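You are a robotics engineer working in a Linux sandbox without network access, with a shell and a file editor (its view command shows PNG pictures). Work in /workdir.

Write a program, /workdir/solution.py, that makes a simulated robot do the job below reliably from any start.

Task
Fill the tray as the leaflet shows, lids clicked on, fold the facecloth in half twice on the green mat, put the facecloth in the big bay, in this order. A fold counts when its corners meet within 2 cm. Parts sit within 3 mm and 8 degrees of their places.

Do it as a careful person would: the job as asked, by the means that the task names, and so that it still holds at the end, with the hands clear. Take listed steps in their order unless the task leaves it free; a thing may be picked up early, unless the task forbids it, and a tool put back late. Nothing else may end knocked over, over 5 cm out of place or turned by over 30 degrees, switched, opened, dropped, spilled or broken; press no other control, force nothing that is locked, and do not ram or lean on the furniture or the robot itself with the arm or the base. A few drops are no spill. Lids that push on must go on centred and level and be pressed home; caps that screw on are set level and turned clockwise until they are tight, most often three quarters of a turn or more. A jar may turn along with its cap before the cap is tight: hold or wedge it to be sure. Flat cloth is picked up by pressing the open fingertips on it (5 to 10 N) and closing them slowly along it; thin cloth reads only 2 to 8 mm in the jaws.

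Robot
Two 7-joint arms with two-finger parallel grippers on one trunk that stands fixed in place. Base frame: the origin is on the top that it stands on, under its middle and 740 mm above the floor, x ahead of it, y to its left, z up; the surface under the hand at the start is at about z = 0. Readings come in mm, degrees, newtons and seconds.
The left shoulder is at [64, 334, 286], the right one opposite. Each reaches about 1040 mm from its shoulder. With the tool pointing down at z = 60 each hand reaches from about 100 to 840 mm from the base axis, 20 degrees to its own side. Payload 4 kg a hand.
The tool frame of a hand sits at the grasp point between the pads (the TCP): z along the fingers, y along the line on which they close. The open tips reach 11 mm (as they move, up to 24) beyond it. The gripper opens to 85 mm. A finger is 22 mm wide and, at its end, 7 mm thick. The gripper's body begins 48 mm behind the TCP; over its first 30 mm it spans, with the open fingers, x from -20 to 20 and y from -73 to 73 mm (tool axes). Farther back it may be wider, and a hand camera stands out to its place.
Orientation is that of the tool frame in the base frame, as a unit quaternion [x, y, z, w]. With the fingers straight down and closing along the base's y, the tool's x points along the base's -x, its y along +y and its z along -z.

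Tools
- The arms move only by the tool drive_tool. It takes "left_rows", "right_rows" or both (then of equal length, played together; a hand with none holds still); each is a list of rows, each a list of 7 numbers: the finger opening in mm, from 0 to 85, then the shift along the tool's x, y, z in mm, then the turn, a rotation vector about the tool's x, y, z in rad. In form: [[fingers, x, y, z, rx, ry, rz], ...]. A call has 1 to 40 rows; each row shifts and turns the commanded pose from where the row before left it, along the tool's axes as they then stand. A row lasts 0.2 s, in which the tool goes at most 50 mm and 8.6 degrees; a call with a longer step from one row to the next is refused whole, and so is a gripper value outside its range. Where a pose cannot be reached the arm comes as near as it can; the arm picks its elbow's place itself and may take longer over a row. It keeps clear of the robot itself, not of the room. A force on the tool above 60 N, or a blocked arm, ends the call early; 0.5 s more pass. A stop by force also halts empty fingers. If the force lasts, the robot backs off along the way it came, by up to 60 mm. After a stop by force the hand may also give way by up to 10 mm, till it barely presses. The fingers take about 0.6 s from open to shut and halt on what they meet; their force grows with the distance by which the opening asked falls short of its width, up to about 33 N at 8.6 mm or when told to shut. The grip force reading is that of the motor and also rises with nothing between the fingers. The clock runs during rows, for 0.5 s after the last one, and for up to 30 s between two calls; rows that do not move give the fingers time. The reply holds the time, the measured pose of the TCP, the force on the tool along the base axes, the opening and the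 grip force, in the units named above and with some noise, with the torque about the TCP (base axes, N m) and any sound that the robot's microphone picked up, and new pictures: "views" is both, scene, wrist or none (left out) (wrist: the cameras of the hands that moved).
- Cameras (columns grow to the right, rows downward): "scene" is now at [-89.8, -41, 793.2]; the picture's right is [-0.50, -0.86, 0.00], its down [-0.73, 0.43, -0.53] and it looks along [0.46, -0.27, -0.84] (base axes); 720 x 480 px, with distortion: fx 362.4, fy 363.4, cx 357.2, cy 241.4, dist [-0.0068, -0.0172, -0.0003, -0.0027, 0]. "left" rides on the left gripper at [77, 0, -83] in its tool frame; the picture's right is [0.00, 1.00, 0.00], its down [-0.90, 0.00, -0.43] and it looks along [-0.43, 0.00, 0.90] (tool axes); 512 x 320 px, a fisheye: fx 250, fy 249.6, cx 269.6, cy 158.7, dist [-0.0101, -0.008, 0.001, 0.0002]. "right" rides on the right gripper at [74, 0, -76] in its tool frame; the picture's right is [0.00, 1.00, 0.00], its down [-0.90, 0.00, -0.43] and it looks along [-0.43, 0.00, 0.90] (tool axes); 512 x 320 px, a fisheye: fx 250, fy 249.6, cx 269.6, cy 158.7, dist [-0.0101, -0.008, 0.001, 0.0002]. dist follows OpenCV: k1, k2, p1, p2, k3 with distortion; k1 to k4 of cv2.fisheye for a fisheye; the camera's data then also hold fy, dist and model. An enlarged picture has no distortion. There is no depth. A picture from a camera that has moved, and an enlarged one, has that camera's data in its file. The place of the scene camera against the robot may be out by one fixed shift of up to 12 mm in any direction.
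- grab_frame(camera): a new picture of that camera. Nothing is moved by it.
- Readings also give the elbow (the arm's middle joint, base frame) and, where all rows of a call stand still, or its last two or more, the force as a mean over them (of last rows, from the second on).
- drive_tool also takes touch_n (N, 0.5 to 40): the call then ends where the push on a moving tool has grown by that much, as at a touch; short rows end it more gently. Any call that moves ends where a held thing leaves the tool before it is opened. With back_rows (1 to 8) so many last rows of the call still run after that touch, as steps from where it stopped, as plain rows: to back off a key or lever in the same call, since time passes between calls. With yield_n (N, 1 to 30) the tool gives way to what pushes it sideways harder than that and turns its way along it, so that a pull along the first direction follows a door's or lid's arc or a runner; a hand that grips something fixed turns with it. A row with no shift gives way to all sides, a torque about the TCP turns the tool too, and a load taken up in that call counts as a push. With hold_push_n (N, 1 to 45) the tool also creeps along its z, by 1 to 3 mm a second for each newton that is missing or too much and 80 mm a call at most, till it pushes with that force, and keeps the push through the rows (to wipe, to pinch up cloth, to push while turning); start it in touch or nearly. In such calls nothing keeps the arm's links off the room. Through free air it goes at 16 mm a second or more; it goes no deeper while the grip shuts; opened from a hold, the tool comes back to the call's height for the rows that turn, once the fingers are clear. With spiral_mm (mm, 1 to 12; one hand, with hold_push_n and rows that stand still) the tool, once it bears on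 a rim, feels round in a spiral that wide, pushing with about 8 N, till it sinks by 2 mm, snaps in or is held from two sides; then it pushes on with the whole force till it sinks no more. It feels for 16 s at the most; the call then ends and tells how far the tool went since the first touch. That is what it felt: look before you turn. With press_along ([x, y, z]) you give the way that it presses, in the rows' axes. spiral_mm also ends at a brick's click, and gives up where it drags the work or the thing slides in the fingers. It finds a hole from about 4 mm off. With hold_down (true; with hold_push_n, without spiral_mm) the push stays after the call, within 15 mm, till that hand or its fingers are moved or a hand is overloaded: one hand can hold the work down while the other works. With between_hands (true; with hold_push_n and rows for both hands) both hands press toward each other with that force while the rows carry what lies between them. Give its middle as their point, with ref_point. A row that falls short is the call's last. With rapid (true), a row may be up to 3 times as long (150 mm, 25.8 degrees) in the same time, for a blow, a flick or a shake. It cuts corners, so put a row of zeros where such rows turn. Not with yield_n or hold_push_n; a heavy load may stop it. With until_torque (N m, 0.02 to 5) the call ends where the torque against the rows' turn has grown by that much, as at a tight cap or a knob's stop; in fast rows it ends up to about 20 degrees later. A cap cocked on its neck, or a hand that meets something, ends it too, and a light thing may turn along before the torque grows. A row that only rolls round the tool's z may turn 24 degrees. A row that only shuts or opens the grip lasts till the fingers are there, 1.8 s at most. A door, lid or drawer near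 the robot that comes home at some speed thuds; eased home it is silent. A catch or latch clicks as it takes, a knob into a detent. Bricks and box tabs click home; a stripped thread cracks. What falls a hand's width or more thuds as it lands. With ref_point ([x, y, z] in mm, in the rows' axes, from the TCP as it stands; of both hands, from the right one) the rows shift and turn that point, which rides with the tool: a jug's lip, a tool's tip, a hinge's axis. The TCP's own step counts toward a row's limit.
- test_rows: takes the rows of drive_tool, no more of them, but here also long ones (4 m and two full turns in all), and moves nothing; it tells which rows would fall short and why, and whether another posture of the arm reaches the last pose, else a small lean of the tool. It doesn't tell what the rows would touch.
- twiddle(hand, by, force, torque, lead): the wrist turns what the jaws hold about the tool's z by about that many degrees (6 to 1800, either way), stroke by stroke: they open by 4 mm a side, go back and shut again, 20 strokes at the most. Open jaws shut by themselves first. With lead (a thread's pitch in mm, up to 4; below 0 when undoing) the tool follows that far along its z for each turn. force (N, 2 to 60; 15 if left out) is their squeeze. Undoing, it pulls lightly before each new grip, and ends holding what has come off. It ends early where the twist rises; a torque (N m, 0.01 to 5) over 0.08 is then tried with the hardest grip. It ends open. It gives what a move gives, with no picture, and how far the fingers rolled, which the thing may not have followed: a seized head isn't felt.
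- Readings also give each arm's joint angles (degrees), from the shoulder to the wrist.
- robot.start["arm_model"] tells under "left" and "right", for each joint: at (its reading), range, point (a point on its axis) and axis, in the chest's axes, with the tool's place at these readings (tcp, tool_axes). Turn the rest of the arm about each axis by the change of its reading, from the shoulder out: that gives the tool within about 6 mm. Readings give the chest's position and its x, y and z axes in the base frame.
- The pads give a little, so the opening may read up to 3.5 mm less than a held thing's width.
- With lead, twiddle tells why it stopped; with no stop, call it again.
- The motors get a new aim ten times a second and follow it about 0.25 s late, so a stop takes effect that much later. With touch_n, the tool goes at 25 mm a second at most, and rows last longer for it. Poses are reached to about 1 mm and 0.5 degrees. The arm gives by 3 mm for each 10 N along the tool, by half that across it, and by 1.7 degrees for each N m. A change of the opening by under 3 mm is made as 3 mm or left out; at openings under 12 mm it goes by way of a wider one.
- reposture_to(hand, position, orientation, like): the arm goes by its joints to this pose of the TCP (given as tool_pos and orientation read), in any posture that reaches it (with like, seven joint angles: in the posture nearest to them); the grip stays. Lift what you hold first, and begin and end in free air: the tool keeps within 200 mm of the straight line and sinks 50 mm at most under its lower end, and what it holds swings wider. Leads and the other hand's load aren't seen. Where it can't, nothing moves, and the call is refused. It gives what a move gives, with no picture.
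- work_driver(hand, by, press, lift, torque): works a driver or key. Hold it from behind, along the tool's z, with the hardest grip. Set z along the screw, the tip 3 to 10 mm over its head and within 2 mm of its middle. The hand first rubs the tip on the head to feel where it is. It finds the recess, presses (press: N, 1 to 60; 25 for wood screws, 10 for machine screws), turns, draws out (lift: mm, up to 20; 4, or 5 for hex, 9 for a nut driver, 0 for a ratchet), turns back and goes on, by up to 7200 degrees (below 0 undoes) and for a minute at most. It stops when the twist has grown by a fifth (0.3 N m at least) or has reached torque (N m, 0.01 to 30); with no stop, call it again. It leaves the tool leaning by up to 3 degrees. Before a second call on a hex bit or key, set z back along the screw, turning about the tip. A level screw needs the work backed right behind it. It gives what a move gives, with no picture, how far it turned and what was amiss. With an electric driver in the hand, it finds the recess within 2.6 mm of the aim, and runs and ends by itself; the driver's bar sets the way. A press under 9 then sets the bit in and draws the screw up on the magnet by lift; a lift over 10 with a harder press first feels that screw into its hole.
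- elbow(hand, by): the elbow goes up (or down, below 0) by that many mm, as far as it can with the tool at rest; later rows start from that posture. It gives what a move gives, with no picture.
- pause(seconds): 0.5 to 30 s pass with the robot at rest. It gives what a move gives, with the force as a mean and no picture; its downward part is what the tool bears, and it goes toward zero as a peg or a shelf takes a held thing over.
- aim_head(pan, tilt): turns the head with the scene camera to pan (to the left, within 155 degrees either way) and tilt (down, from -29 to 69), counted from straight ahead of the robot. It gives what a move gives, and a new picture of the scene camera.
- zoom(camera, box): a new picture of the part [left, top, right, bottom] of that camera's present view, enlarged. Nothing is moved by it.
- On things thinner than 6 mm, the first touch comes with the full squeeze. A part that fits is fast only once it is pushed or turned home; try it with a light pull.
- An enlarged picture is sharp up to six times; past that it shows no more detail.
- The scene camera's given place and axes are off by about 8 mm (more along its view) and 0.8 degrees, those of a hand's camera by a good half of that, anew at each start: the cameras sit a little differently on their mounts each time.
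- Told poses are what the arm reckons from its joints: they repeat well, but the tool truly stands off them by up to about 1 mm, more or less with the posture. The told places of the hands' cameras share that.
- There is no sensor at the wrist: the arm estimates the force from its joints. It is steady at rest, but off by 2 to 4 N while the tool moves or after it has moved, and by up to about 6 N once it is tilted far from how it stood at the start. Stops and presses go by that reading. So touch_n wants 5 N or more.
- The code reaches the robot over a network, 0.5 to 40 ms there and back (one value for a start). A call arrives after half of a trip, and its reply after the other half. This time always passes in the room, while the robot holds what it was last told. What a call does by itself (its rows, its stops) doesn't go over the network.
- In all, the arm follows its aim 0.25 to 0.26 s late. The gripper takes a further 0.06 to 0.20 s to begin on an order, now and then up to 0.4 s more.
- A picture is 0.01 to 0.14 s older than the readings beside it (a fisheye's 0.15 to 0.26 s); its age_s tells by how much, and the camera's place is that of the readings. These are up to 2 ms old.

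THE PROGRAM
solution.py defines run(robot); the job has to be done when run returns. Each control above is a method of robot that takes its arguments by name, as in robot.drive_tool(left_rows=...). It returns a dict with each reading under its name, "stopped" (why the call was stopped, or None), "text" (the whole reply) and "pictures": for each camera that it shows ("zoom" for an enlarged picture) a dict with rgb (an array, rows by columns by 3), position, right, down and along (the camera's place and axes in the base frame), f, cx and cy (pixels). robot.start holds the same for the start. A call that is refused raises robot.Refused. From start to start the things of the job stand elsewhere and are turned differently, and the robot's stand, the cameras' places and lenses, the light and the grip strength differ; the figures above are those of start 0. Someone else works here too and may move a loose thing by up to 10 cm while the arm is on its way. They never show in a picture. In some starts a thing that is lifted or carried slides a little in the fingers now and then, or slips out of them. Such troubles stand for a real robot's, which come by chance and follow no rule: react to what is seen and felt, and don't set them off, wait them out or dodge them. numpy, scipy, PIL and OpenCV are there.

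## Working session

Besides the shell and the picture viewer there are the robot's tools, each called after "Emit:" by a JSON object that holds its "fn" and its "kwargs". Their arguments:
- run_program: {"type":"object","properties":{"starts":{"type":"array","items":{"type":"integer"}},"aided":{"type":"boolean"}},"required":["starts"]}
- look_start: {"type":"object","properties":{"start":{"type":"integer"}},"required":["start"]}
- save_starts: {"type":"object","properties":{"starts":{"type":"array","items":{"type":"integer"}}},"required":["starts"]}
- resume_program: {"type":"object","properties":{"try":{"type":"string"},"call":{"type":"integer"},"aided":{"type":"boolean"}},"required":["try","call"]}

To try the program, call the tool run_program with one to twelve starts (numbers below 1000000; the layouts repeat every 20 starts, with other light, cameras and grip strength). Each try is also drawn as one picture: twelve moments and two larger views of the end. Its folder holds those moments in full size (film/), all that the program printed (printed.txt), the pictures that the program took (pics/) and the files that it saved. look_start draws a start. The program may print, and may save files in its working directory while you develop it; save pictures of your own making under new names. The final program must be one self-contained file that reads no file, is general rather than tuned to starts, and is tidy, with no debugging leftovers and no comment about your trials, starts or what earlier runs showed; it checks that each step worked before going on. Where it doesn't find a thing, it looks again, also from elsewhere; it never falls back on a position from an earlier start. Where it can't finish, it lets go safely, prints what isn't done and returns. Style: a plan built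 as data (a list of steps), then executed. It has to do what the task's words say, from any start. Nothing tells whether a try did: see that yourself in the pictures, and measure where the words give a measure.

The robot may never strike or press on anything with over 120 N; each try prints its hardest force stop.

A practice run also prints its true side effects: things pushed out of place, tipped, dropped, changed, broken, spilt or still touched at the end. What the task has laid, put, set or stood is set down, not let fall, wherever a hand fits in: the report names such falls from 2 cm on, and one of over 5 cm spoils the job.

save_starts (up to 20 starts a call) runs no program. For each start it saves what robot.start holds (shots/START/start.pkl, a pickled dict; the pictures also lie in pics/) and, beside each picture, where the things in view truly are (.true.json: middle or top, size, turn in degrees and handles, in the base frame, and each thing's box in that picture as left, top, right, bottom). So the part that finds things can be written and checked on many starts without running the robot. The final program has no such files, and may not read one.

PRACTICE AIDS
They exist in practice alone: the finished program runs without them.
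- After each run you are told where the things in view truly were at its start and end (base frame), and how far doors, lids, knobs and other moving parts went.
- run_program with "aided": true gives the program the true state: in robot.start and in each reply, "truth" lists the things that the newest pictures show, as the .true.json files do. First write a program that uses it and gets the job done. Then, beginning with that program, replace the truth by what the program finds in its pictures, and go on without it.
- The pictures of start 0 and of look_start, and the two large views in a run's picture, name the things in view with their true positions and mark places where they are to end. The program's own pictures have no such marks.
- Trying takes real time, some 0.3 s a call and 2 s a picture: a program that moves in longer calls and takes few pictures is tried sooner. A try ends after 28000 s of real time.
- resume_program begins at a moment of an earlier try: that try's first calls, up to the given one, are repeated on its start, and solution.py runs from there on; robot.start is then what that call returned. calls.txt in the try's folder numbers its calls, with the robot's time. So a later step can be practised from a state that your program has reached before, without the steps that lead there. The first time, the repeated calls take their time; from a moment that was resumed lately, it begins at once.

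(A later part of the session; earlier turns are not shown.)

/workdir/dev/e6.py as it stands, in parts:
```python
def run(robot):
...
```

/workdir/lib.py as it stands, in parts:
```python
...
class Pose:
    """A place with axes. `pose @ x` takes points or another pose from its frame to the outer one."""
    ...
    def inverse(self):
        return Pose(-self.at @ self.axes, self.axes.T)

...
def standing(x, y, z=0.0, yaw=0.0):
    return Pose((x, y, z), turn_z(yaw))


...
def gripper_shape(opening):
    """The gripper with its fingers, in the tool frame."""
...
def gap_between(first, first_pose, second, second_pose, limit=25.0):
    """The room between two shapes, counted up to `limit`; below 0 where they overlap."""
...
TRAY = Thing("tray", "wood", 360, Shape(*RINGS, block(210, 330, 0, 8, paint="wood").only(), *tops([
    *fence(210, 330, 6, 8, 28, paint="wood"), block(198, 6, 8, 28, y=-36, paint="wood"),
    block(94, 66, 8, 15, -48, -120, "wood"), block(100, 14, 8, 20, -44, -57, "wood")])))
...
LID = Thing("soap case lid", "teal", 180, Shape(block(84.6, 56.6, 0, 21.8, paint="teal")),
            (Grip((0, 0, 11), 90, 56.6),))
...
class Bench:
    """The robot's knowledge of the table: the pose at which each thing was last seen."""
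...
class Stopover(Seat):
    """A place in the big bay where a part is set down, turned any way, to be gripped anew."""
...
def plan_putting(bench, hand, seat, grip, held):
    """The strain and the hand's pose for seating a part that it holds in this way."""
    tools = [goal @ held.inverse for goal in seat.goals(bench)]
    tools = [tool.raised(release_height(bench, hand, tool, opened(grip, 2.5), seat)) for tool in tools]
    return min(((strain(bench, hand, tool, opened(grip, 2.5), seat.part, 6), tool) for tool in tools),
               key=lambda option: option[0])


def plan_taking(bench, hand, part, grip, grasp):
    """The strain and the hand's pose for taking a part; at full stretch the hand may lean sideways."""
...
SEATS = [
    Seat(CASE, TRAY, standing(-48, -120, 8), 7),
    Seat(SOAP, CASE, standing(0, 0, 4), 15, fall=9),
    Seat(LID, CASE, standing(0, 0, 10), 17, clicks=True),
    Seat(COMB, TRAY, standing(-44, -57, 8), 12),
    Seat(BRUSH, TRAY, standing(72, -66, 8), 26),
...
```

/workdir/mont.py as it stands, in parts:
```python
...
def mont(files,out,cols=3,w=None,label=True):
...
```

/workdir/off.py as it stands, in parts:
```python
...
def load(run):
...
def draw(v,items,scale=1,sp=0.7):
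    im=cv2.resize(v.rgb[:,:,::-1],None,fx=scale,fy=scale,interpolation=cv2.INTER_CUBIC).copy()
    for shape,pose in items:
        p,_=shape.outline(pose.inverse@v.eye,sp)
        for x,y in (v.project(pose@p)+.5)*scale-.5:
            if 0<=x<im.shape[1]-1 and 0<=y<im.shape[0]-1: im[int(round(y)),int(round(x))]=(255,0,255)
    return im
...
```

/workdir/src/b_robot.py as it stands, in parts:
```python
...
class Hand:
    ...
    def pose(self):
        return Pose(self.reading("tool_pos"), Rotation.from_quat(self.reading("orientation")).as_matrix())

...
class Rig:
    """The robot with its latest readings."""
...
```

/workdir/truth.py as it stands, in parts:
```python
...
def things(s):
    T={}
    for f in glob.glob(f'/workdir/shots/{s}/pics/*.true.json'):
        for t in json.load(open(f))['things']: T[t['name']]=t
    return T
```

```bash
cd /workdir && cat src/f_parts.py dev/common.py dev/e6.py off.py truth.py mont.py
```

```text
# ---------------------------------------------------------------- putting parts in their places

@dataclass(frozen=True)
class Seat:
    """Where a part belongs on another thing, how far it slides in, and whether it clicks home."""
    part: Thing
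    base: Thing
    place: Pose
    depth: float
    clicks: bool = False
    fall: float = 0.0

    def goals(self, bench):
        return self.part.alike(bench.poses[self.base] @ self.place)


class Stopover(Seat):
    """A place in the big bay where a part is set down, turned any way, to be gripped anew."""

    def __init__(self, part):
        super().__init__(part, TRAY, standing(0, 63, 8), depth=12, fall=4)

    def goals(self, bench):
        return [bench.poses[TRAY] @ self.place @ standing(0, 0, 0, yaw) for yaw in range(0, 360, 30)]


def opened(grip, spare):
    return min(85.0, max(13.0, grip.width + 2 * spare))


def strain(bench, hand, tool, opening, part, room):
    """How awkward a pose of the hand is; infinite where it is out of reach or hits something."""
    if hand.slack(tool.raised(15)) < 5:
        return np.inf
    gap = room
    for height in (0, 25, 50):
        gap = bench.hand_gap(hand, tool.raised(height), opening, [part], gap)
        if gap < 0.4:
            return np.inf
    return 40 * (1 - gap / room) ** 2 + max(abs(hand.roll(tool)) - 60, 0) * 0.05


def release_height(bench, hand, tool, opening, seat):
    """How far above its place the part must be let go for the fingers to have room."""
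    return next((h for h in np.arange(0, seat.fall, 0.5)
                 if bench.hand_gap(hand, tool.raised(h), opening, [seat.part], 2) > 1.3), seat.fall)


def plan_putting(bench, hand, seat, grip, held):
    """The strain and the hand's pose for seating a part that it holds in this way."""
    tools = [goal @ held.inverse for goal in seat.goals(bench)]
    tools = [tool.raised(release_height(bench, hand, tool, opened(grip, 2.5), seat)) for tool in tools]
    return min(((strain(bench, hand, tool, opened(grip, 2.5), seat.part, 6), tool) for tool in tools),
               key=lambda option: option[0])


def plan_taking(bench, hand, part, grip, grasp):
    """The strain and the hand's pose for taking a part; at full stretch the hand may lean sideways."""
    options = []
    for pose in part.alike(bench.poses[part]):
        tips = pose @ grasp @ Pose((0, 0, tip_reach(grip.width) - 6))
        for lean in (0, 3, -3, 6, -6, 9, -9, 12, -12) if part.period else (0,):
            tool = tips @ Pose(axes=turn([np.radians(lean), 0, 0])) @ tips.inverse @ pose @ grasp
            if hand.slack(tool.raised(15)) >= 5:
                options.append((strain(bench, hand, tool, opened(grip, 6), part, 10) + 3 * abs(lean)
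                                + 0.03 * abs(hand.roll(tool) - hand.roll(hand.pose)), tool))
                break
    return min(options, key=lambda option: option[0], default=(np.inf, None))


def plan_grasp(bench, hand, seat):
    """The strain, the grip, its pose on the part and the hand's pose that suit taking and seating best."""
    best, choice = np.inf, (None, None, None)
    for pitch in sorted(range(-36, 37, 4), key=abs):
        for (rank, grip), flipped in itertools.product(enumerate(seat.part.grips), {False, bool(seat.part.period)}):
            grasp, cost = grip.pose(pitch, flipped), abs(pitch) + 6 * rank
            if cost < best:
                cost += plan_putting(bench, hand, seat, grip, grasp.inverse)[0]
            if cost < best:
                taking, tool = plan_taking(bench, hand, seat.part, grip, grasp)
                if cost + taking < best:
                    best, choice = cost + taking, (grip, grasp, tool)
    return best, *choice


def measure(bench, views, thing, reach, play=ON_TABLE, screens=()):
    """Refines a thing's noted pose in close views; tells whether it is still there."""
    pose, screens = bench.poses[thing], [*screens, *bench.others(thing)]
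    starts = [pose @ standing(0, 0, 0, yaw) for yaw in ((0, -4, 4) if thing.period and reach > 3 else (0,))]
    poses = [refine(views, thing.shape, start, reach, play, screens, Pose(pose.at)) for start in starts]
    scores = [match(views[-1:], thing, found, screens=screens)[0] for found in poses]
    log('  measure', thing.name, max(scores), off(poses[np.argmax(scores)], pose), terr(bench.rig, thing, poses[np.argmax(scores)]))
    if max(scores) < SEEN:
        return False
    bench.note(thing, poses[np.argmax(scores)])
    return True


def close_look(hand, thing, pose, spare=12):
    return hand.look(pose @ thing.shape.middle, thing.shape.radius + spare)


def both_look(rig, thing, pose, spare):
    return [close_look(hand, thing, pose, spare) for hand in (rig.left, rig.right)]


def pose_in_hand(bench, views, part, held):
    """Measures how the part sits in the fingers, starting from how it sat before."""
    tool, screens = views[-1].tool, bench.others()
    pads, expected = tool @ Pose((0, 0, tip_reach(views[-1].opening) - 6)), tool @ held
    slides = grid(16, 2)[:, [0, 2, 1]] @ pads.axes.T
    swung = [pads @ Pose(axes=turn([0, np.radians(a), 0])) @ pads.inverse @ expected for a in range(-30, 31, 3)]
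    scores = np.array([match(views, part, pose, slides, 1.5, screens) for pose in swung])
    which, slide = np.unravel_index(scores.argmax(), scores.shape)
    poses = [refine(views, part.shape, pose, 2, (3, 1, 3, 2, 3, 2), screens, pads)
             for pose in (expected, swung[which].shifted(slides[slide]))]
    kept, slid = (match(views, part, pose, tolerance=0.5, screens=screens)[0] for pose in poses)
    log('  in hand', views[-1].opening, kept, slid, off(pads.inverse @ poses[int(slid > kept + 0.02)], pads.inverse @ expected), terr(bench.rig, part, poses[int(slid > kept + 0.02)]))
    return tool.inverse @ poses[int(slid > kept + 0.02)] if max(kept, slid) > 0.35 else held


class Slipped(Exception):
    """What the hand held has left it."""


def check_hold(hand, grip):
    if hand.width < max(0.8, grip.width - 8.5):
        raise Slipped


def take(bench, hand, seat):
    """Grips the part; returns the grip and the part's pose in the hand, or None if that has to be tried anew."""
    part = seat.part
    mark = bench.carriers.get(part, part) if part is COMB else part
    play = LOOSE if mark in bench.carriers else ON_TABLE
    top = (bench.poses[part] @ part.shape.corners)[:, 2].max()
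    views = []
    for clearance, spare, reach in ((70, 25, 6), (32, 6, 1.5)):
        _, grip, grasp, tool = plan_grasp(bench, hand, seat)
        if tool is None:
            return None
        hand.fingers = opened(grip, spare)
        bench.travel(hand, hand.drawn_in(tool.raised(top + clearance - tool.at[2])))
        views.append(close_look(hand, mark, bench.poses[mark]))
        relative = bench.poses[part].inverse @ tool.at
        if not measure(bench, views, mark, reach, play):
            find_again(bench, bench.carriers.get(part, part))
            return None
    tool = Pose(bench.poses[part] @ relative, tool.axes)
    above = hand.pose
    hand.move(tool, speed=SLOW, touch_n=8)
    if norm(hand.pose.at - tool.at) < 3:
        hand.settle_at(tool, 0.5)
        hand.set_fingers(max(0.0, grip.width - 12), rows=4, rest=2)
        if max(0.8, grip.width - 8.5) < hand.width < grip.width + 5:
            del bench.poses[part]
            bench.carriers.pop(part, None)
            return grip, grasp.inverse
        hand.set_fingers(opened(grip, 6))
    log('  MISSED', hand.pose.at - tool.at, hand.width)
    hand.move(above, speed=STEADY)
    return None


def check_base(bench, hand, seat, held, views):
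    """Measures the tray, and the part on it that takes the held one; tells whether they were where expected."""
    load = [(seat.part.shape, hand.pose @ held)]
    seats = bench.poses[TRAY] @ [0, -100, 20]
    if not measure(bench, [hand.look(seats, 125), bench.rig.left.look(seats, 125)], TRAY, 2, screens=load):
        if not bench.spot([bench.rig.left.look(bench.poses[TRAY].at, 300), hand.look()], TRAY, bench.poses[TRAY].at, 130):
            raise StepFailed("the tray was not found again")
        return False
    return seat.base is TRAY or measure(bench, views[::-1], seat.base, 1.5, (1, 1, 0.1, 0.5, 0.5, 1), load) or True


def slide_in(hand, seat, tool, fall):
    """Lowers the part into its seat by feel; tells whether it went all the way."""
    def short():
        return hand.pose.at[2] - tool.at[2] - fall

    clicks = hand.rig.clicks
    hand.settle_at(tool.raised(seat.depth + 5), 0.3)
    reply = hand.move(tool.raised(fall or -3), speed=SLOW, touch_n=7)
    log('  down', bool(reply["stopped"]), fall, hand.pose.at - tool.at, hand.force)
    if short() > (6 if seat.clicks else 2):
        reply = hand.press_down(10, 3, spiral_mm=3)
        log('  SPIRAL', hand.pose.at - tool.at, hand.force)
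    if seat.clicks and short() <= 6:
        hand.press_down(28, 10)
        log('  press', hand.pose.at - tool.at, hand.force, hand.rig.clicks - clicks)
    return short() <= (6 if seat.clicks else 2)


def put(bench, hand, seat, grip, held):
    """Carries the held part to its seat, or to a stopover if the seat does not suit, and lets it go there."""
    part = seat.part
    hand.move(hand.drawn_in(hand.pose.raised(28)), speed=STEADY)
    for attempt in range(7):
        check_hold(hand, grip)
        cost, tool = plan_putting(bench, hand, seat, grip, held)
        if attempt == 4 or not np.isfinite(cost):
            seat = Stopover(part)
            cost, tool = plan_putting(bench, hand, seat, grip, held)
        bench.travel(hand, tool.raised(seat.depth + 12), (part, held), STEADY)
        check_hold(hand, grip)
        views = both_look(bench.rig, part, hand.pose.raised(-10) @ held, 25)
        held = pose_in_hand(bench, views, part, held)
        if not check_base(bench, hand, seat, held, views):
            continue
        aimed = min((goal @ held.inverse for goal in seat.goals(bench)), key=tool.angle_to)
        if aimed.angle_to(tool) > 12 or not np.isfinite(plan_putting(bench, hand, seat, grip, held)[0]):
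            continue
        if slide_in(hand, seat, aimed, release_height(bench, hand, aimed, opened(grip, 2.5), seat)):
            bench.poses[part], bench.carriers[part] = aimed @ held, TRAY
            hand.set_fingers(opened(grip, 2.5), rows=2)
            hand.shift(UP * (part.shape.size[2] - grip.tips[2] + 15), speed=STEADY)
            return
        hand.move(aimed.raised(seat.depth + 12), speed=SLOW)
    raise StepFailed(f"the {part.name} could not be set down")


def is_seated(bench, hand, seat):
    """Looks whether the part sits in its place."""
    part = seat.part
    if norm(bench.poses[part].at - seat.goals(bench)[0].at) > 20:
        return False
    hand.shift(UP * 45, fingers=60, rest=2)
    if not measure(bench, both_look(bench.rig, part, bench.poses[part], 15), part, 2.5, LOOSE):
        return False
    pose = bench.poses[part]
    goal = min(seat.goals(bench), key=pose.angle_to)
    log('  seated', off(pose, goal))
    return norm(pose @ part.shape.middle - goal @ part.shape.middle) < 2.4 and (
        pose.angle_to(goal) if part.period else pose.tilt) < 6


def put_in_place(bench, seat):
    hand, part = bench.rig.right, seat.part
    for _ in range(4):
        log(part.name, NCALL[0], bench.rig.readings['t'])
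        direct = plan_grasp(bench, hand, seat)[0]
        via = Stopover(part)
        target = via if direct > 50 and plan_grasp(bench, hand, via)[0] + 45 < direct else seat
        log('  plan', direct, target is via)
        taken = take(bench, hand, target)
        if taken:
            try:
                put(bench, hand, target, *taken)
            except Slipped:
                hand.look(); bench.rig.left.look()
                log('  SLIPPED', hand.pose.at, truth(bench.rig, part.name))
                bench.poses[part] = standing(*hand.pose.at[:2])
                hand.shift(UP * 60, fingers=85)
                find_again(bench, part)
                continue
            if is_seated(bench, hand, seat):
                return
    raise StepFailed(f"the {part.name} does not sit in its place")


SEATS = [
    Seat(CASE, TRAY, standing(-48, -120, 8), 7),
    Seat(SOAP, CASE, standing(0, 0, 4), 15, fall=9),
    Seat(LID, CASE, standing(0, 0, 10), 17, clicks=True),
    Seat(COMB, TRAY, standing(-44, -57, 8), 12),
    Seat(BRUSH, TRAY, standing(72, -66, 8), 26),
    Seat(BRUSH_CAP, BRUSH, standing(0, 0, 60), 59, clicks=True),
    Seat(TUBE, TRAY, standing(72, -132, 8), 14),
    Seat(BALM, TRAY, standing(30, -100, 8), 12),
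    Seat(BALM_CAP, BALM, standing(0, 0, 33), 19, clicks=True),
]

# ---- dev only
import re,pickle,time,traceback
np.set_printoptions(precision=1,suppress=True,linewidth=200)
def log(*a):
    with open('log.txt','a') as f: print(re.sub(r'(?<=\S) +',' ',' '.join(str(round(x,2) if isinstance(x,float) else x) for x in a)).replace('[ ','[').replace(' ]',']'),file=f)
def uv(u,v,z=0): return np.array([(u+v)*.70711,(v-u)*.70711,z])
def touv(p): p=np.asarray(p,float); return np.stack([(p[...,0]-p[...,1])*.70711,(p[...,0]+p[...,1])*.70711,p[...,2]],-1)
NCALL=[0]; T0=time.time()
_call=Rig.call
def _dcall(self,name,**a):
    NCALL[0]+=1
    r=_call(self,name,**a)
    if r['stopped'] and 'as much as was asked' not in r['stopped']: log('  STOP',NCALL[0],r['stopped'])
    for k in r:
        if k not in ('stopped','text','t','truth','pictures','chest position','chest axes','head pan, tilt') and not k.startswith(('left_','right_')) and 'joints allow' not in k and 'as much as was asked' not in str(r[k]) and name not in ('test_rows','zoom','grab_frame'): log('  #',NCALL[0],k,':',r[k])
    return r
Rig.call=_dcall
_look=Hand.look
def _dlook(self,*a,**k):
    v=_look(self,*a,**k); v.n=NCALL[0]
    with open('views.pkl','ab') as f:
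        pickle.dump(dict(n=v.n,side=self.side,f=v.f,middle=v.middle,told_eye=v.told_eye,told_axes=v.told_axes,mount=v.mount.copy(),table_tint=v.table_tint.copy(),tool=(v.tool.at,v.tool.axes),opening=v.opening,other=[(h.pose.at,h.pose.axes,h.width,h.camera.at) for h in (self.rig.left,self.rig.right) if h is not self][0],truth=self.rig.readings.get('truth'),args=a,tag=TAG[0]),f)
    return v
Hand.look=_dlook
TAG=['']
def truth(rig,n):
    for t in rig.readings.get('truth') or []:
        if t['name']==n: return t
def tcloth(rig,tag=''):
    t=truth(rig,'facecloth')
    if t: log('  cloth',tag,NCALL[0],rig.readings['t'],touv(t['own_corners']).round().astype(int).tolist(),t['lies_open'],t['top_z'],'w',rig.left.width,rig.right.width)
    return t and np.array(t['own_corners'])
import os
START=int(os.getcwd().split('start')[-1].split('_')[0]) if 'start' in os.getcwd() else -1
def off(a,b): return 'd%s r%s'%(a.at-b.at,np.degrees(Rotation.from_matrix(a.axes@b.axes.T).as_rotvec()))
def terr(rig,thing,pose):
    t=truth(rig,thing.name)
    if not t: return 'TRUE ?'
    return 'TRUE%s yaw %.0f tilt %s/%.0f'%(pose@thing.shape.middle-t['centre'],wrap(pose.yaw-t['yaw'],thing.period or 1e-3),t['tilt'],pose.tilt)
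def save(bench,tag):
    r=bench.rig
    with open('state.pkl','ab') as f: pickle.dump(dict(tag=tag,t=r.readings['t'],poses={k.name:(p.at,p.axes) for k,p in bench.poses.items()},hands=[(h.mount,h.table_tint,h.fingers) for h in (r.left,r.right)]),f)
def run(robot):
    bench=Bench(Rig(robot)); h=bench.rig.right
    try:
        for f in (find_tray,find_leaflet,find_parts,post_watcher):
            TAG[0]=f.__name__; f(bench); log(f.__name__,bench.rig.readings['t'],time.time()-T0)
        save(bench,'found')
        for s in SEATS:
            TAG[0]=s.part.name
            try: put_in_place(bench,s)
            except StepFailed as e: log('FAILED',e)
            save(bench,s.part.name)
    except Exception: log(traceback.format_exc())
    log('END',bench.rig.readings['t'],time.time()-T0)
import pickle,glob,json,sys,types,time
from lib import *
import lib
from mont import mont
np.set_printoptions(precision=2,suppress=True,linewidth=200)
def load(run):
    run=run if run.startswith('/') or run.startswith('runs') else 'runs/'+run
    files=sorted(glob.glob(run+'/pics/*_zoom.png'),key=lambda f:int(f.split('/')[-1].split('_')[0])); recs=[]
    with open(run+'/views.pkl','rb') as f:
        while True:
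            try: recs.append(pickle.load(f))
            except EOFError: break
    files=files[-len(recs):] if len(files)>len(recs) else files
    TT={}; out=[]; mounts={'left':np.zeros(6),'right':np.zeros(6)}
    for r,fn in zip(recs,files):
        v=View.__new__(View); v.__dict__.update(r); v.file=fn
        v.rgb=cv2.imread(fn)[:,:,::-1].copy(); v.tool=Pose(*r['tool']); mounts[r['side']][:]=r['mount']; v.mount=mounts[r['side']]
        v.memo={}; o=r.get('other'); v.other_hand=[(gripper_shape(round(o[2])),Pose(*o[:2])),(wrist_shape(o[3]),Pose(*o[:2]))] if o else []
        if 'table_tint' not in r: v.table_tint=TT.setdefault(r['side'],usual_tint(cv2.imread(run+f'/pics/000_{r["side"]}.png')[:,:,::-1]))
        out.append(v)
    return out
def tpose(v,name,z=None):
    for t in v.truth:
        if t['name']==name:
            c=t.get('centre',t.get('top')); return standing(c[0],c[1],t.get('foot_top_z',[0])[0],t['yaw'])
def draw(v,items,scale=1,sp=0.7):
    im=cv2.resize(v.rgb[:,:,::-1],None,fx=scale,fy=scale,interpolation=cv2.INTER_CUBIC).copy()
    for shape,pose in items:
        p,_=shape.outline(pose.inverse@v.eye,sp)
        for x,y in (v.project(pose@p)+.5)*scale-.5:
            if 0<=x<im.shape[1]-1 and 0<=y<im.shape[0]-1: im[int(round(y)),int(round(x))]=(255,0,255)
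    return im
def uv(u,v,z=0): return np.array([(u+v)*.70711,(v-u)*.70711,z])
def touv(p): p=np.asarray(p,float); return np.stack([(p[...,0]-p[...,1])*.70711,(p[...,0]+p[...,1])*.70711,p[...,2]],-1)
import os
if os.path.exists('/workdir/v/m.png'): os.remove('/workdir/v/m.png')
import json,glob
def things(s):
    T={}
    for f in glob.glob(f'/workdir/shots/{s}/pics/*.true.json'):
        for t in json.load(open(f))['things']: T[t['name']]=t
    return T
import sys,cv2,numpy as np
def mont(files,out,cols=3,w=None,label=True):
    ims=[cv2.imread(f) if isinstance(f,str) else f for f in files]
    if w: ims=[cv2.resize(i,(w,int(i.shape[0]*w/i.shape[1])),interpolation=cv2.INTER_AREA) for i in ims]
    H=max(i.shape[0] for i in ims);W=max(i.shape[1] for i in ims)
    cols=min(cols,len(ims))
    rows=(len(ims)+cols-1)//cols
    M=np.zeros((rows*H,cols*W,3),np.uint8)
    for k,i in enumerate(ims):
        i=i.copy()
        if label and isinstance(files[k],str): cv2.putText(i,files[k].split('/')[-1][:-4],(3,14),0,0.5,(0,255,255),1)
        M[k//cols*H:k//cols*H+i.shape[0],k%cols*W:k%cols*W+i.shape[1]]=i
    cv2.imwrite(out,M)
if __name__=='__main__':
    import os
    if os.path.exists('/workdir/v/m.png'): os.remove('/workdir/v/m.png')
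    mont(sys.argv[3:],'/workdir/v/m.png',int(sys.argv[1]),int(sys.argv[2]))
```

View /workdir/start0/pics/000_scene.png

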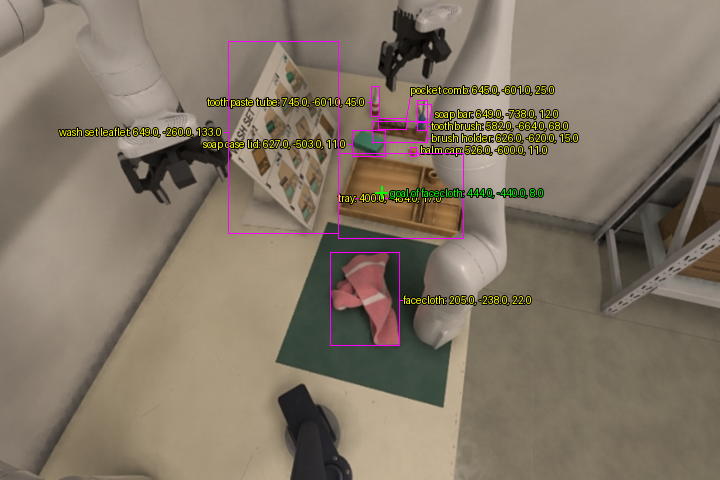

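```bash
cd /workdir && ls runs | tr '\n' ' '; ls runs/012_start6; cat dev/e2.py dev/e3.py; python3 -c "
from truth import *
T=things(0)
for k,t in T.items(): print(k,{a:b for a,b in t.items() if a not in('name','box')})
" | cut -c1-600
```

```text
002_start8 003_start0 003_start1 003_start2 003_start3 004_start12 005_start1 005_start13 005_start4 005_start9 006_start1 006_start14 006_start2 006_start5 006_start8 006_start9 007_start2 008_start2 009_start5 010_start11 010_start2 010_start6 011_start2 012_start6 calls.txt
film
film.png
log.txt
pics
printed.txt
solution.py
state.pkl
views.pkl
def run(robot):
    d=D(robot); t0=time.time()
    c=d.cloth('start')
    d.go('left',[330,-20,350],hand_axes(270))
    d.pinch('left',c[3]+unit(c.mean(0)-c[3])*10,hand_axes(-60))
    d.go('left',at_height(c[3],300),None,0,25)
    d.go('left',uv(260,60,520),hand_axes(-60,40,120),0,25)
    log(time.time()-t0,d.last['t'])
    d.go('right',[430,-560,330],hand_axes(-100))
    d.go('right',[430,-520,330],hand_axes(-30))
    r=d.go('right',uv(560,-20,200),hand_axes(-55,45,-55)); log(r['text'])
    d.shot('right');d.cloth('hang'); d.shot('right',[100,0,420,320]); d.shot('scene')
    d.call('pause',seconds=3);d.shot('right',[100,0,420,320]);d.cloth('hang')
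    t=time.time(); robot.test_rows(right_rows=[[85,-100,0,0,0,0,0]]*3); log('test',time.time()-t)
    log(time.time()-t0,d.last['t'])
def run(robot):
    d=D(robot); t0=time.time()
    c=d.cloth('start'); m=np.array(d.truth('facecloth')['centre'])
    d.go('right',[430,-560,330],hand_axes(-100))
    d.go('right',[430,-520,330],hand_axes(-45))
    d.go('right',uv(640,-20,300),hand_axes(-50,50,-50))
    d.go('left',[330,-20,350],hand_axes(270))
    d.pinch('left',m,hand_axes(-20),zstart=50)
    for k in range(3):
        p=d.pose('left')[0]
        d.go('left',uv(350,20,470),None,0,30)
        d.go('left',uv(370,20,470),hand_axes(-45),0,30)
        d.call('pause',seconds=1)
        d.shot('right',[110,0,430,320]);d.cloth('hang')
        d.go('left',uv(450,-20,430),None,0,25)
        d.go('left',uv(40,130,35),None,0,25)
        d.go('left',uv(40,130,35),None,50,25)
        d.go('left',uv(40,130,150),None,50)
        d.go('left',uv(290,50,330),hand_axes(-45),85)
        d.shot('left',[140,0,400,260]); c=d.cloth('laid')
        if k==2: break
        i=np.argmax(c@uv(1,0)); m=np.array(d.truth('facecloth')['centre'])
        a=unit(at_height(m-c[i],0))
        d.pinch('left',c[i]+a*22,hand_axes(heading(-a)),w=30,zstart=36)
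    log(time.time()-t0,d.last['t']); d.save()
soap case {'centre': [451.0, -696.0, 10.0], 'size': [85.0, 57.0, 19.0], 'yaw': 165.0, 'tilt': 0, 'foot_top_z': [0.0, 19.0]}
soap bar {'centre': [649.0, -738.0, 12.0], 'size': [67.0, 39.0, 23.0], 'yaw': 161.0, 'tilt': 0, 'foot_top_z': [0.0, 23.0]}
pocket comb {'centre': [645.0, -601.0, 25.0], 'size': [90.0, 4.0, 34.0], 'yaw': 45.0, 'tilt': 0, 'foot_top_z': [8.0, 42.0]}
toothbrush {'centre': [582.0, -664.0, 68.0], 'size': [23.0, 23.0, 119.0], 'yaw': -45.0, 'tilt': 0, 'foot_top_z': [8.0, 127.0]}
toothpaste tube {'centre': [745.0, -601.0, 45.0], 'size': [39.0, 27.0, 90.0], 'yaw': 160.0, 'tilt': 0, 'foot_top_z': [0.0, 90.0]}
balm stick {'centre': [549.0, -762.0, 26.0], 'size': [17.0, 17.0, 52.0], 'yaw': 20.0, 'tilt': 0, 'foot_top_z': [0.0, 52.0]}
soap case lid {'centre': [627.0, -503.0, 11.0], 'size': [85.0, 57.0, 22.0], 'yaw': 29.0, 'tilt': 0, 'foot_top_z': [0.0, 22.0]}
toothbrush cap {'centre': [511.0, -811.0, 32.0], 'size': [24.0, 24.0, 64.0], 'yaw': -115.0, 'tilt': 0, 'foot_top_z': [0.0, 64.0]}
balm cap {'centre': [526.0, -600.0, 11.0], 'size': [18.0, 18.0, 22.0], 'yaw': 88.0, 'tilt': 0, 'foot_top_z': [0.0, 22.0]}
facecloth {'centre': [205.0, -238.0, 22.0], 'corners': [[63.0, -239.0, 3.0], [259.0, -336.0, 9.0], [291.0, -222.0, 3.0], [198.0, -157.0, 23.0]], 'top_z': 60.0, 'own_corners': [[247.0, -168.0, 12.0], [242.0, -257.0, 2.0], [291.0, -222.0, 3.0], [63.0, -239.0, 3.0]], 'lies_open': 0.24}
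green mat {'top': [173.0, -251.0, 0.0], 'size': [380.0, 360.0], 'yaw': -45.0}
big bay {'top': [444.0, -440.0, 8.0], 'size': [198.0, 192.0], 'yaw': -45.0}
tray {'centre': [400.0, -484.0, 17.0], 'size': [210.0, 330.0, 34.0], 'yaw': -45.0, 'tilt': 0, 'foot_top_z': [0.0, 34.0]}
brush holder {'centre': [626.0, -620.0, 15.0], 'size': [44.0, 170.0, 30.0], 'yaw': -45.0, 'tilt': 0, 'foot_top_z': [0.0, 30.0]}
wash set leaflet {'centre': [649.0, -260.0, 133.0], 'size': [420.0, 193.0, 265.0], 'yaw': -38.0, 'tilt': 0, 'foot_top_z': [0.0, 265.0]}
```

```bash
cd /workdir && grep -n -A14 "^pocket comb" runs/012_start6/log.txt | head -24 | cut -c1-200; cat > t9.py <<'E'
from off import *
from truth import things
import pickle
def states(run):
    out=[]
    with open(f'runs/{run}/state.pkl','rb') as f:
        while True:
            try: out.append(pickle.load(f))
            except EOFError: return out
ALL={t.name:t for t in vars(lib).values() if isinstance(t,Thing)}
def bench_at(run,tag):
    s=int(run.split('start')[1].split('_')[0])%20
    robot=types.SimpleNamespace(start=pickle.load(open(f'shots/{s}/start.pkl','rb')))
    b=Bench(Rig(robot))
    st=[x for x in states(run) if x['tag']==tag][0]
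    b.poses={ALL[k]:Pose(*v) for k,v in st['poses'].items()}
    return b
if __name__=='__main__':
    b=bench_at('012_start6','soap bar'); h=b.rig.right
    for k,p in b.poses.items(): print(k.name,p.at,p.yaw,p.tilt)
    seat=SEATS[2]; g=LID.grips[0]
    for pitch in (0,-8,8,-16,16):
        for fl in (0,1):
            gr=g.pose(pitch,fl)
            print(pitch,fl,plan_putting(b,h,seat,g,gr.inverse)[0],plan_putting(b,h,Stopover(LID),g,gr.inverse)[0],plan_taking(b,h,LID,g,gr)[0], [(k.name,round(gap_between(gripper_shape(69),b.poses[LID]@gr,k.shape,p),1)) for k,p in b.poses.items() if gap_between(gripper_shape(69),b.poses[LID]@gr,k.shape,p)<10])
E
python3 t9.py
```

```text
52:pocket comb 83 176.1
53-  plan 30.25 False
54-  measure brush holder 0.64 d[0.4 -0.8 0.] r[0. -0. 0.3] TRUE[1.1 -0.7 -0.] yaw 0 tilt 0/0
55-  measure brush holder 0.59 d[-0.1 0. 0.] r[-0. -0. 0.] TRUE[0.9 -0.6 -0.] yaw 0 tilt 0/0
56-  in hand 4.0 0.48 0.48 d[1. -0. -1.4] r[-0.3 0.7 -0.5] TRUE[0.6 -0.7 1.2] yaw 0 tilt 0/1
57-  measure tray 0.7 d[0.2 -0.1 -0.] r[0. -0. 0.] TRUE[-0.1 -0.3 -0.] yaw 0 tilt 0/0
58-  down True 0.0 [-0.9 0.4 10.7] [0.7 0.9 2.3]
59-  # 100 the right tool went since the first touch : [-3.0, 0.6, -1.1]
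60-  SPIRAL [-4. 0.9 0.3] [-1.6 0.8 4.3]
61-  measure pocket comb 0.47 d[-0.1 -1.5 0.6] r[-0.1 -0.1 0.3] TRUE[4.4 -3.4 0.6] yaw 1 tilt 0/0
62-  seated d[-0.1 -1.5 0.6] r[-0.1 -0.1 0.3]
63-toothbrush 105 232.7
64-  plan 3.49 False
65-  measure toothbrush 0.68 d[-0.7 0.2 0.2] r[-0.4 0.5 -0.2] TRUE[0.2 0.1 -0.3] yaw 0 tilt 0/1
66-  measure toothbrush 0.64 d[-0.2 -0.7 -0.5] r[-0.1 0.1 -2.2] TRUE[0.1 -0.6 -0.8] yaw -2 tilt 0/1
tray [ 399.67 -484.16   -0.  ] -44.63105821234876 0.0035660774108246663
wash set leaflet [ 663.21 -281.93    0.  ] -49.4074520226663 0.0007353662989619492
brush holder [ 662.63 -580.86   -0.  ] -54.876240932980835 0.00045062752149315795
soap case lid [ 576.8  -521.04   -0.  ] 41.1855590962127 0.00020429110365339235
toothbrush cap [ 633.27 -446.39   -0.  ] -9.281268639878052 0.00014293507028454672
toothpaste tube [ 746.13 -620.95    0.  ] 130.84622520636887 0.00014095541748990252
balm stick [ 465.03 -788.46    0.  ] -0.7276731320191033 0.00019048721360158022
balm cap [ 670.29 -690.47   -0.  ] 18.536240341297383 9.136973714121768e-05
toothbrush [ 611.91 -616.53    8.  ] -54.876240932980835 0.00045062752149315795
pocket comb [ 684.71 -565.33    8.  ] 35.12375906667973 0.00045062752149315795
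soap case [ 281.31 -535.62    8.6 ] -44.406458227605775 0.47025435287401995
soap bar [ 280.9  -533.46   12.31] -43.56394494360089 2.6211021110099626
0 0 14.015987477738875 0.0 inf [('tray', -4.2), ('soap case lid', 6.2)]
0 1 14.015987477738875 0.0 inf [('tray', -4.2), ('soap case lid', 6.2)]
-8 0 inf 0.0 inf [('tray', -4.3), ('soap case lid', 6.2)]
-8 1 inf 0.0 inf [('tray', -3.4), ('soap case lid', 6.2)]
8 0 19.124493530376935 0.0 inf [('tray', -3.4), ('soap case lid', 6.2)]
8 1 19.124493530376995 0.0 inf [('tray', -4.3), ('soap case lid', 6.2)]
-16 0 inf 0.5568340426386428 inf [('tray', -4.1), ('soap case lid', 6.2)]
-16 1 inf 0.5568340426386413 inf [('tray', -3.2), ('soap case lid', 6.2)]
16 0 21.26874283666025 0.0 inf [('tray', -3.2), ('soap case lid', 6.2)]
16 1 21.268742836659754 0.0 inf [('tray', -4.1), ('soap case lid', 6.2)]
```

```bash
cd /workdir && cat > t10.py <<'E'
from off import *
for run in ('012_start6','011_start2','010_start11','010_start6','010_start2'):
    V=load(run); seen=set()
    for v in V:
        T={t['name']:t for t in v.truth or []}
        if 'tray' not in T: continue
        tp=standing(*T['tray']['centre'][:2],0,T['tray']['yaw'])
        for n in ('pocket comb','toothpaste tube','balm stick','toothbrush','soap case'):
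            if n in T:
                p=tp.inverse@np.array(T[n]['centre'])
                key=(n,tuple(p.round(1)))
                if abs(p[0])<100 and -160<p[1]<-40 and T[n]['foot_top_z'][0]<9 and key not in seen:
                    seen.add(key); print(run,v.n,n,p,T['tray']['centre'],T['tray']['yaw'],T[n]['yaw'])
V=load('012_start6')
ims=[draw(v,[(TRAY.shape,standing(399.67,-484.16,0,-44.63))],2,3)[200:900,100:900] for v in V if v.tag=='find_tray'][-2:]
mont(ims,'v/m.png',2)
E
python3 t10.py | head -30
```

```text
012_start6 51 soap case [ -48.08 -120.21   18.  ] [400.0, -484.0, 17.0] -45.0 -45.0
012_start6 104 pocket comb [-43.57 -56.63  25.  ] [395.0, -484.0, 17.0] -46.0 -45.0
012_start6 104 soap case [ -47.42 -119.64   18.  ] [395.0, -484.0, 17.0] -46.0 -45.0
012_start6 139 pocket comb [-44.26 -57.35  25.  ] [396.0, -484.0, 17.0] -46.0 -45.0
012_start6 139 soap case [ -48.11 -120.36   18.  ] [396.0, -484.0, 17.0] -46.0 -45.0
012_start6 159 soap case [ -46.7  -120.33   18.  ] [396.0, -484.0, 17.0] -46.0 -45.0
012_start6 222 pocket comb [-43.54 -58.04  25.  ] [396.0, -484.0, 17.0] -46.0 -45.0
012_start6 260 pocket comb [-42.85 -57.33  25.  ] [396.0, -484.0, 17.0] -46.0 -45.0
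012_start6 271 pocket comb [-43.84 -56.57  25.  ] [396.0, -484.0, 17.0] -45.0 -45.0
012_start6 271 soap case [ -48.79 -119.5    18.  ] [396.0, -484.0, 17.0] -45.0 -45.0
012_start6 377 toothpaste tube [  70.71 -132.94   53.  ] [396.0, -484.0, 17.0] -45.0 -47.0
012_start6 413 balm stick [  29.7  -100.41   34.  ] [396.0, -484.0, 17.0] -45.0 102.0
012_start6 438 balm stick [ 28.99 -99.7   34.  ] [396.0, -484.0, 17.0] -45.0 97.0
012_start6 473 balm stick [ 30.41 -99.7   34.  ] [396.0, -484.0, 17.0] -45.0 95.0
012_start6 485 toothpaste tube [  71.42 -132.23   53.  ] [396.0, -484.0, 17.0] -45.0 -47.0
011_start2 61 soap case [ -47.38 -108.19   22.  ] [394.0, -490.0, 17.0] -45.0 135.0
011_start2 78 soap case [ -48.08 -108.89   22.  ] [394.0, -490.0, 17.0] -45.0 135.0
011_start2 96 soap case [ -47.38 -106.77   22.  ] [394.0, -490.0, 17.0] -45.0 135.0
011_start2 116 toothbrush [  51.62 -123.74   32.  ] [394.0, -490.0, 17.0] -45.0 171.0
011_start2 174 balm stick [   7.78 -123.74   17.  ] [394.0, -490.0, 17.0] -45.0 135.0
011_start2 195 toothbrush [  49.5  -121.62   30.  ] [394.0, -490.0, 17.0] -45.0 -178.0
```

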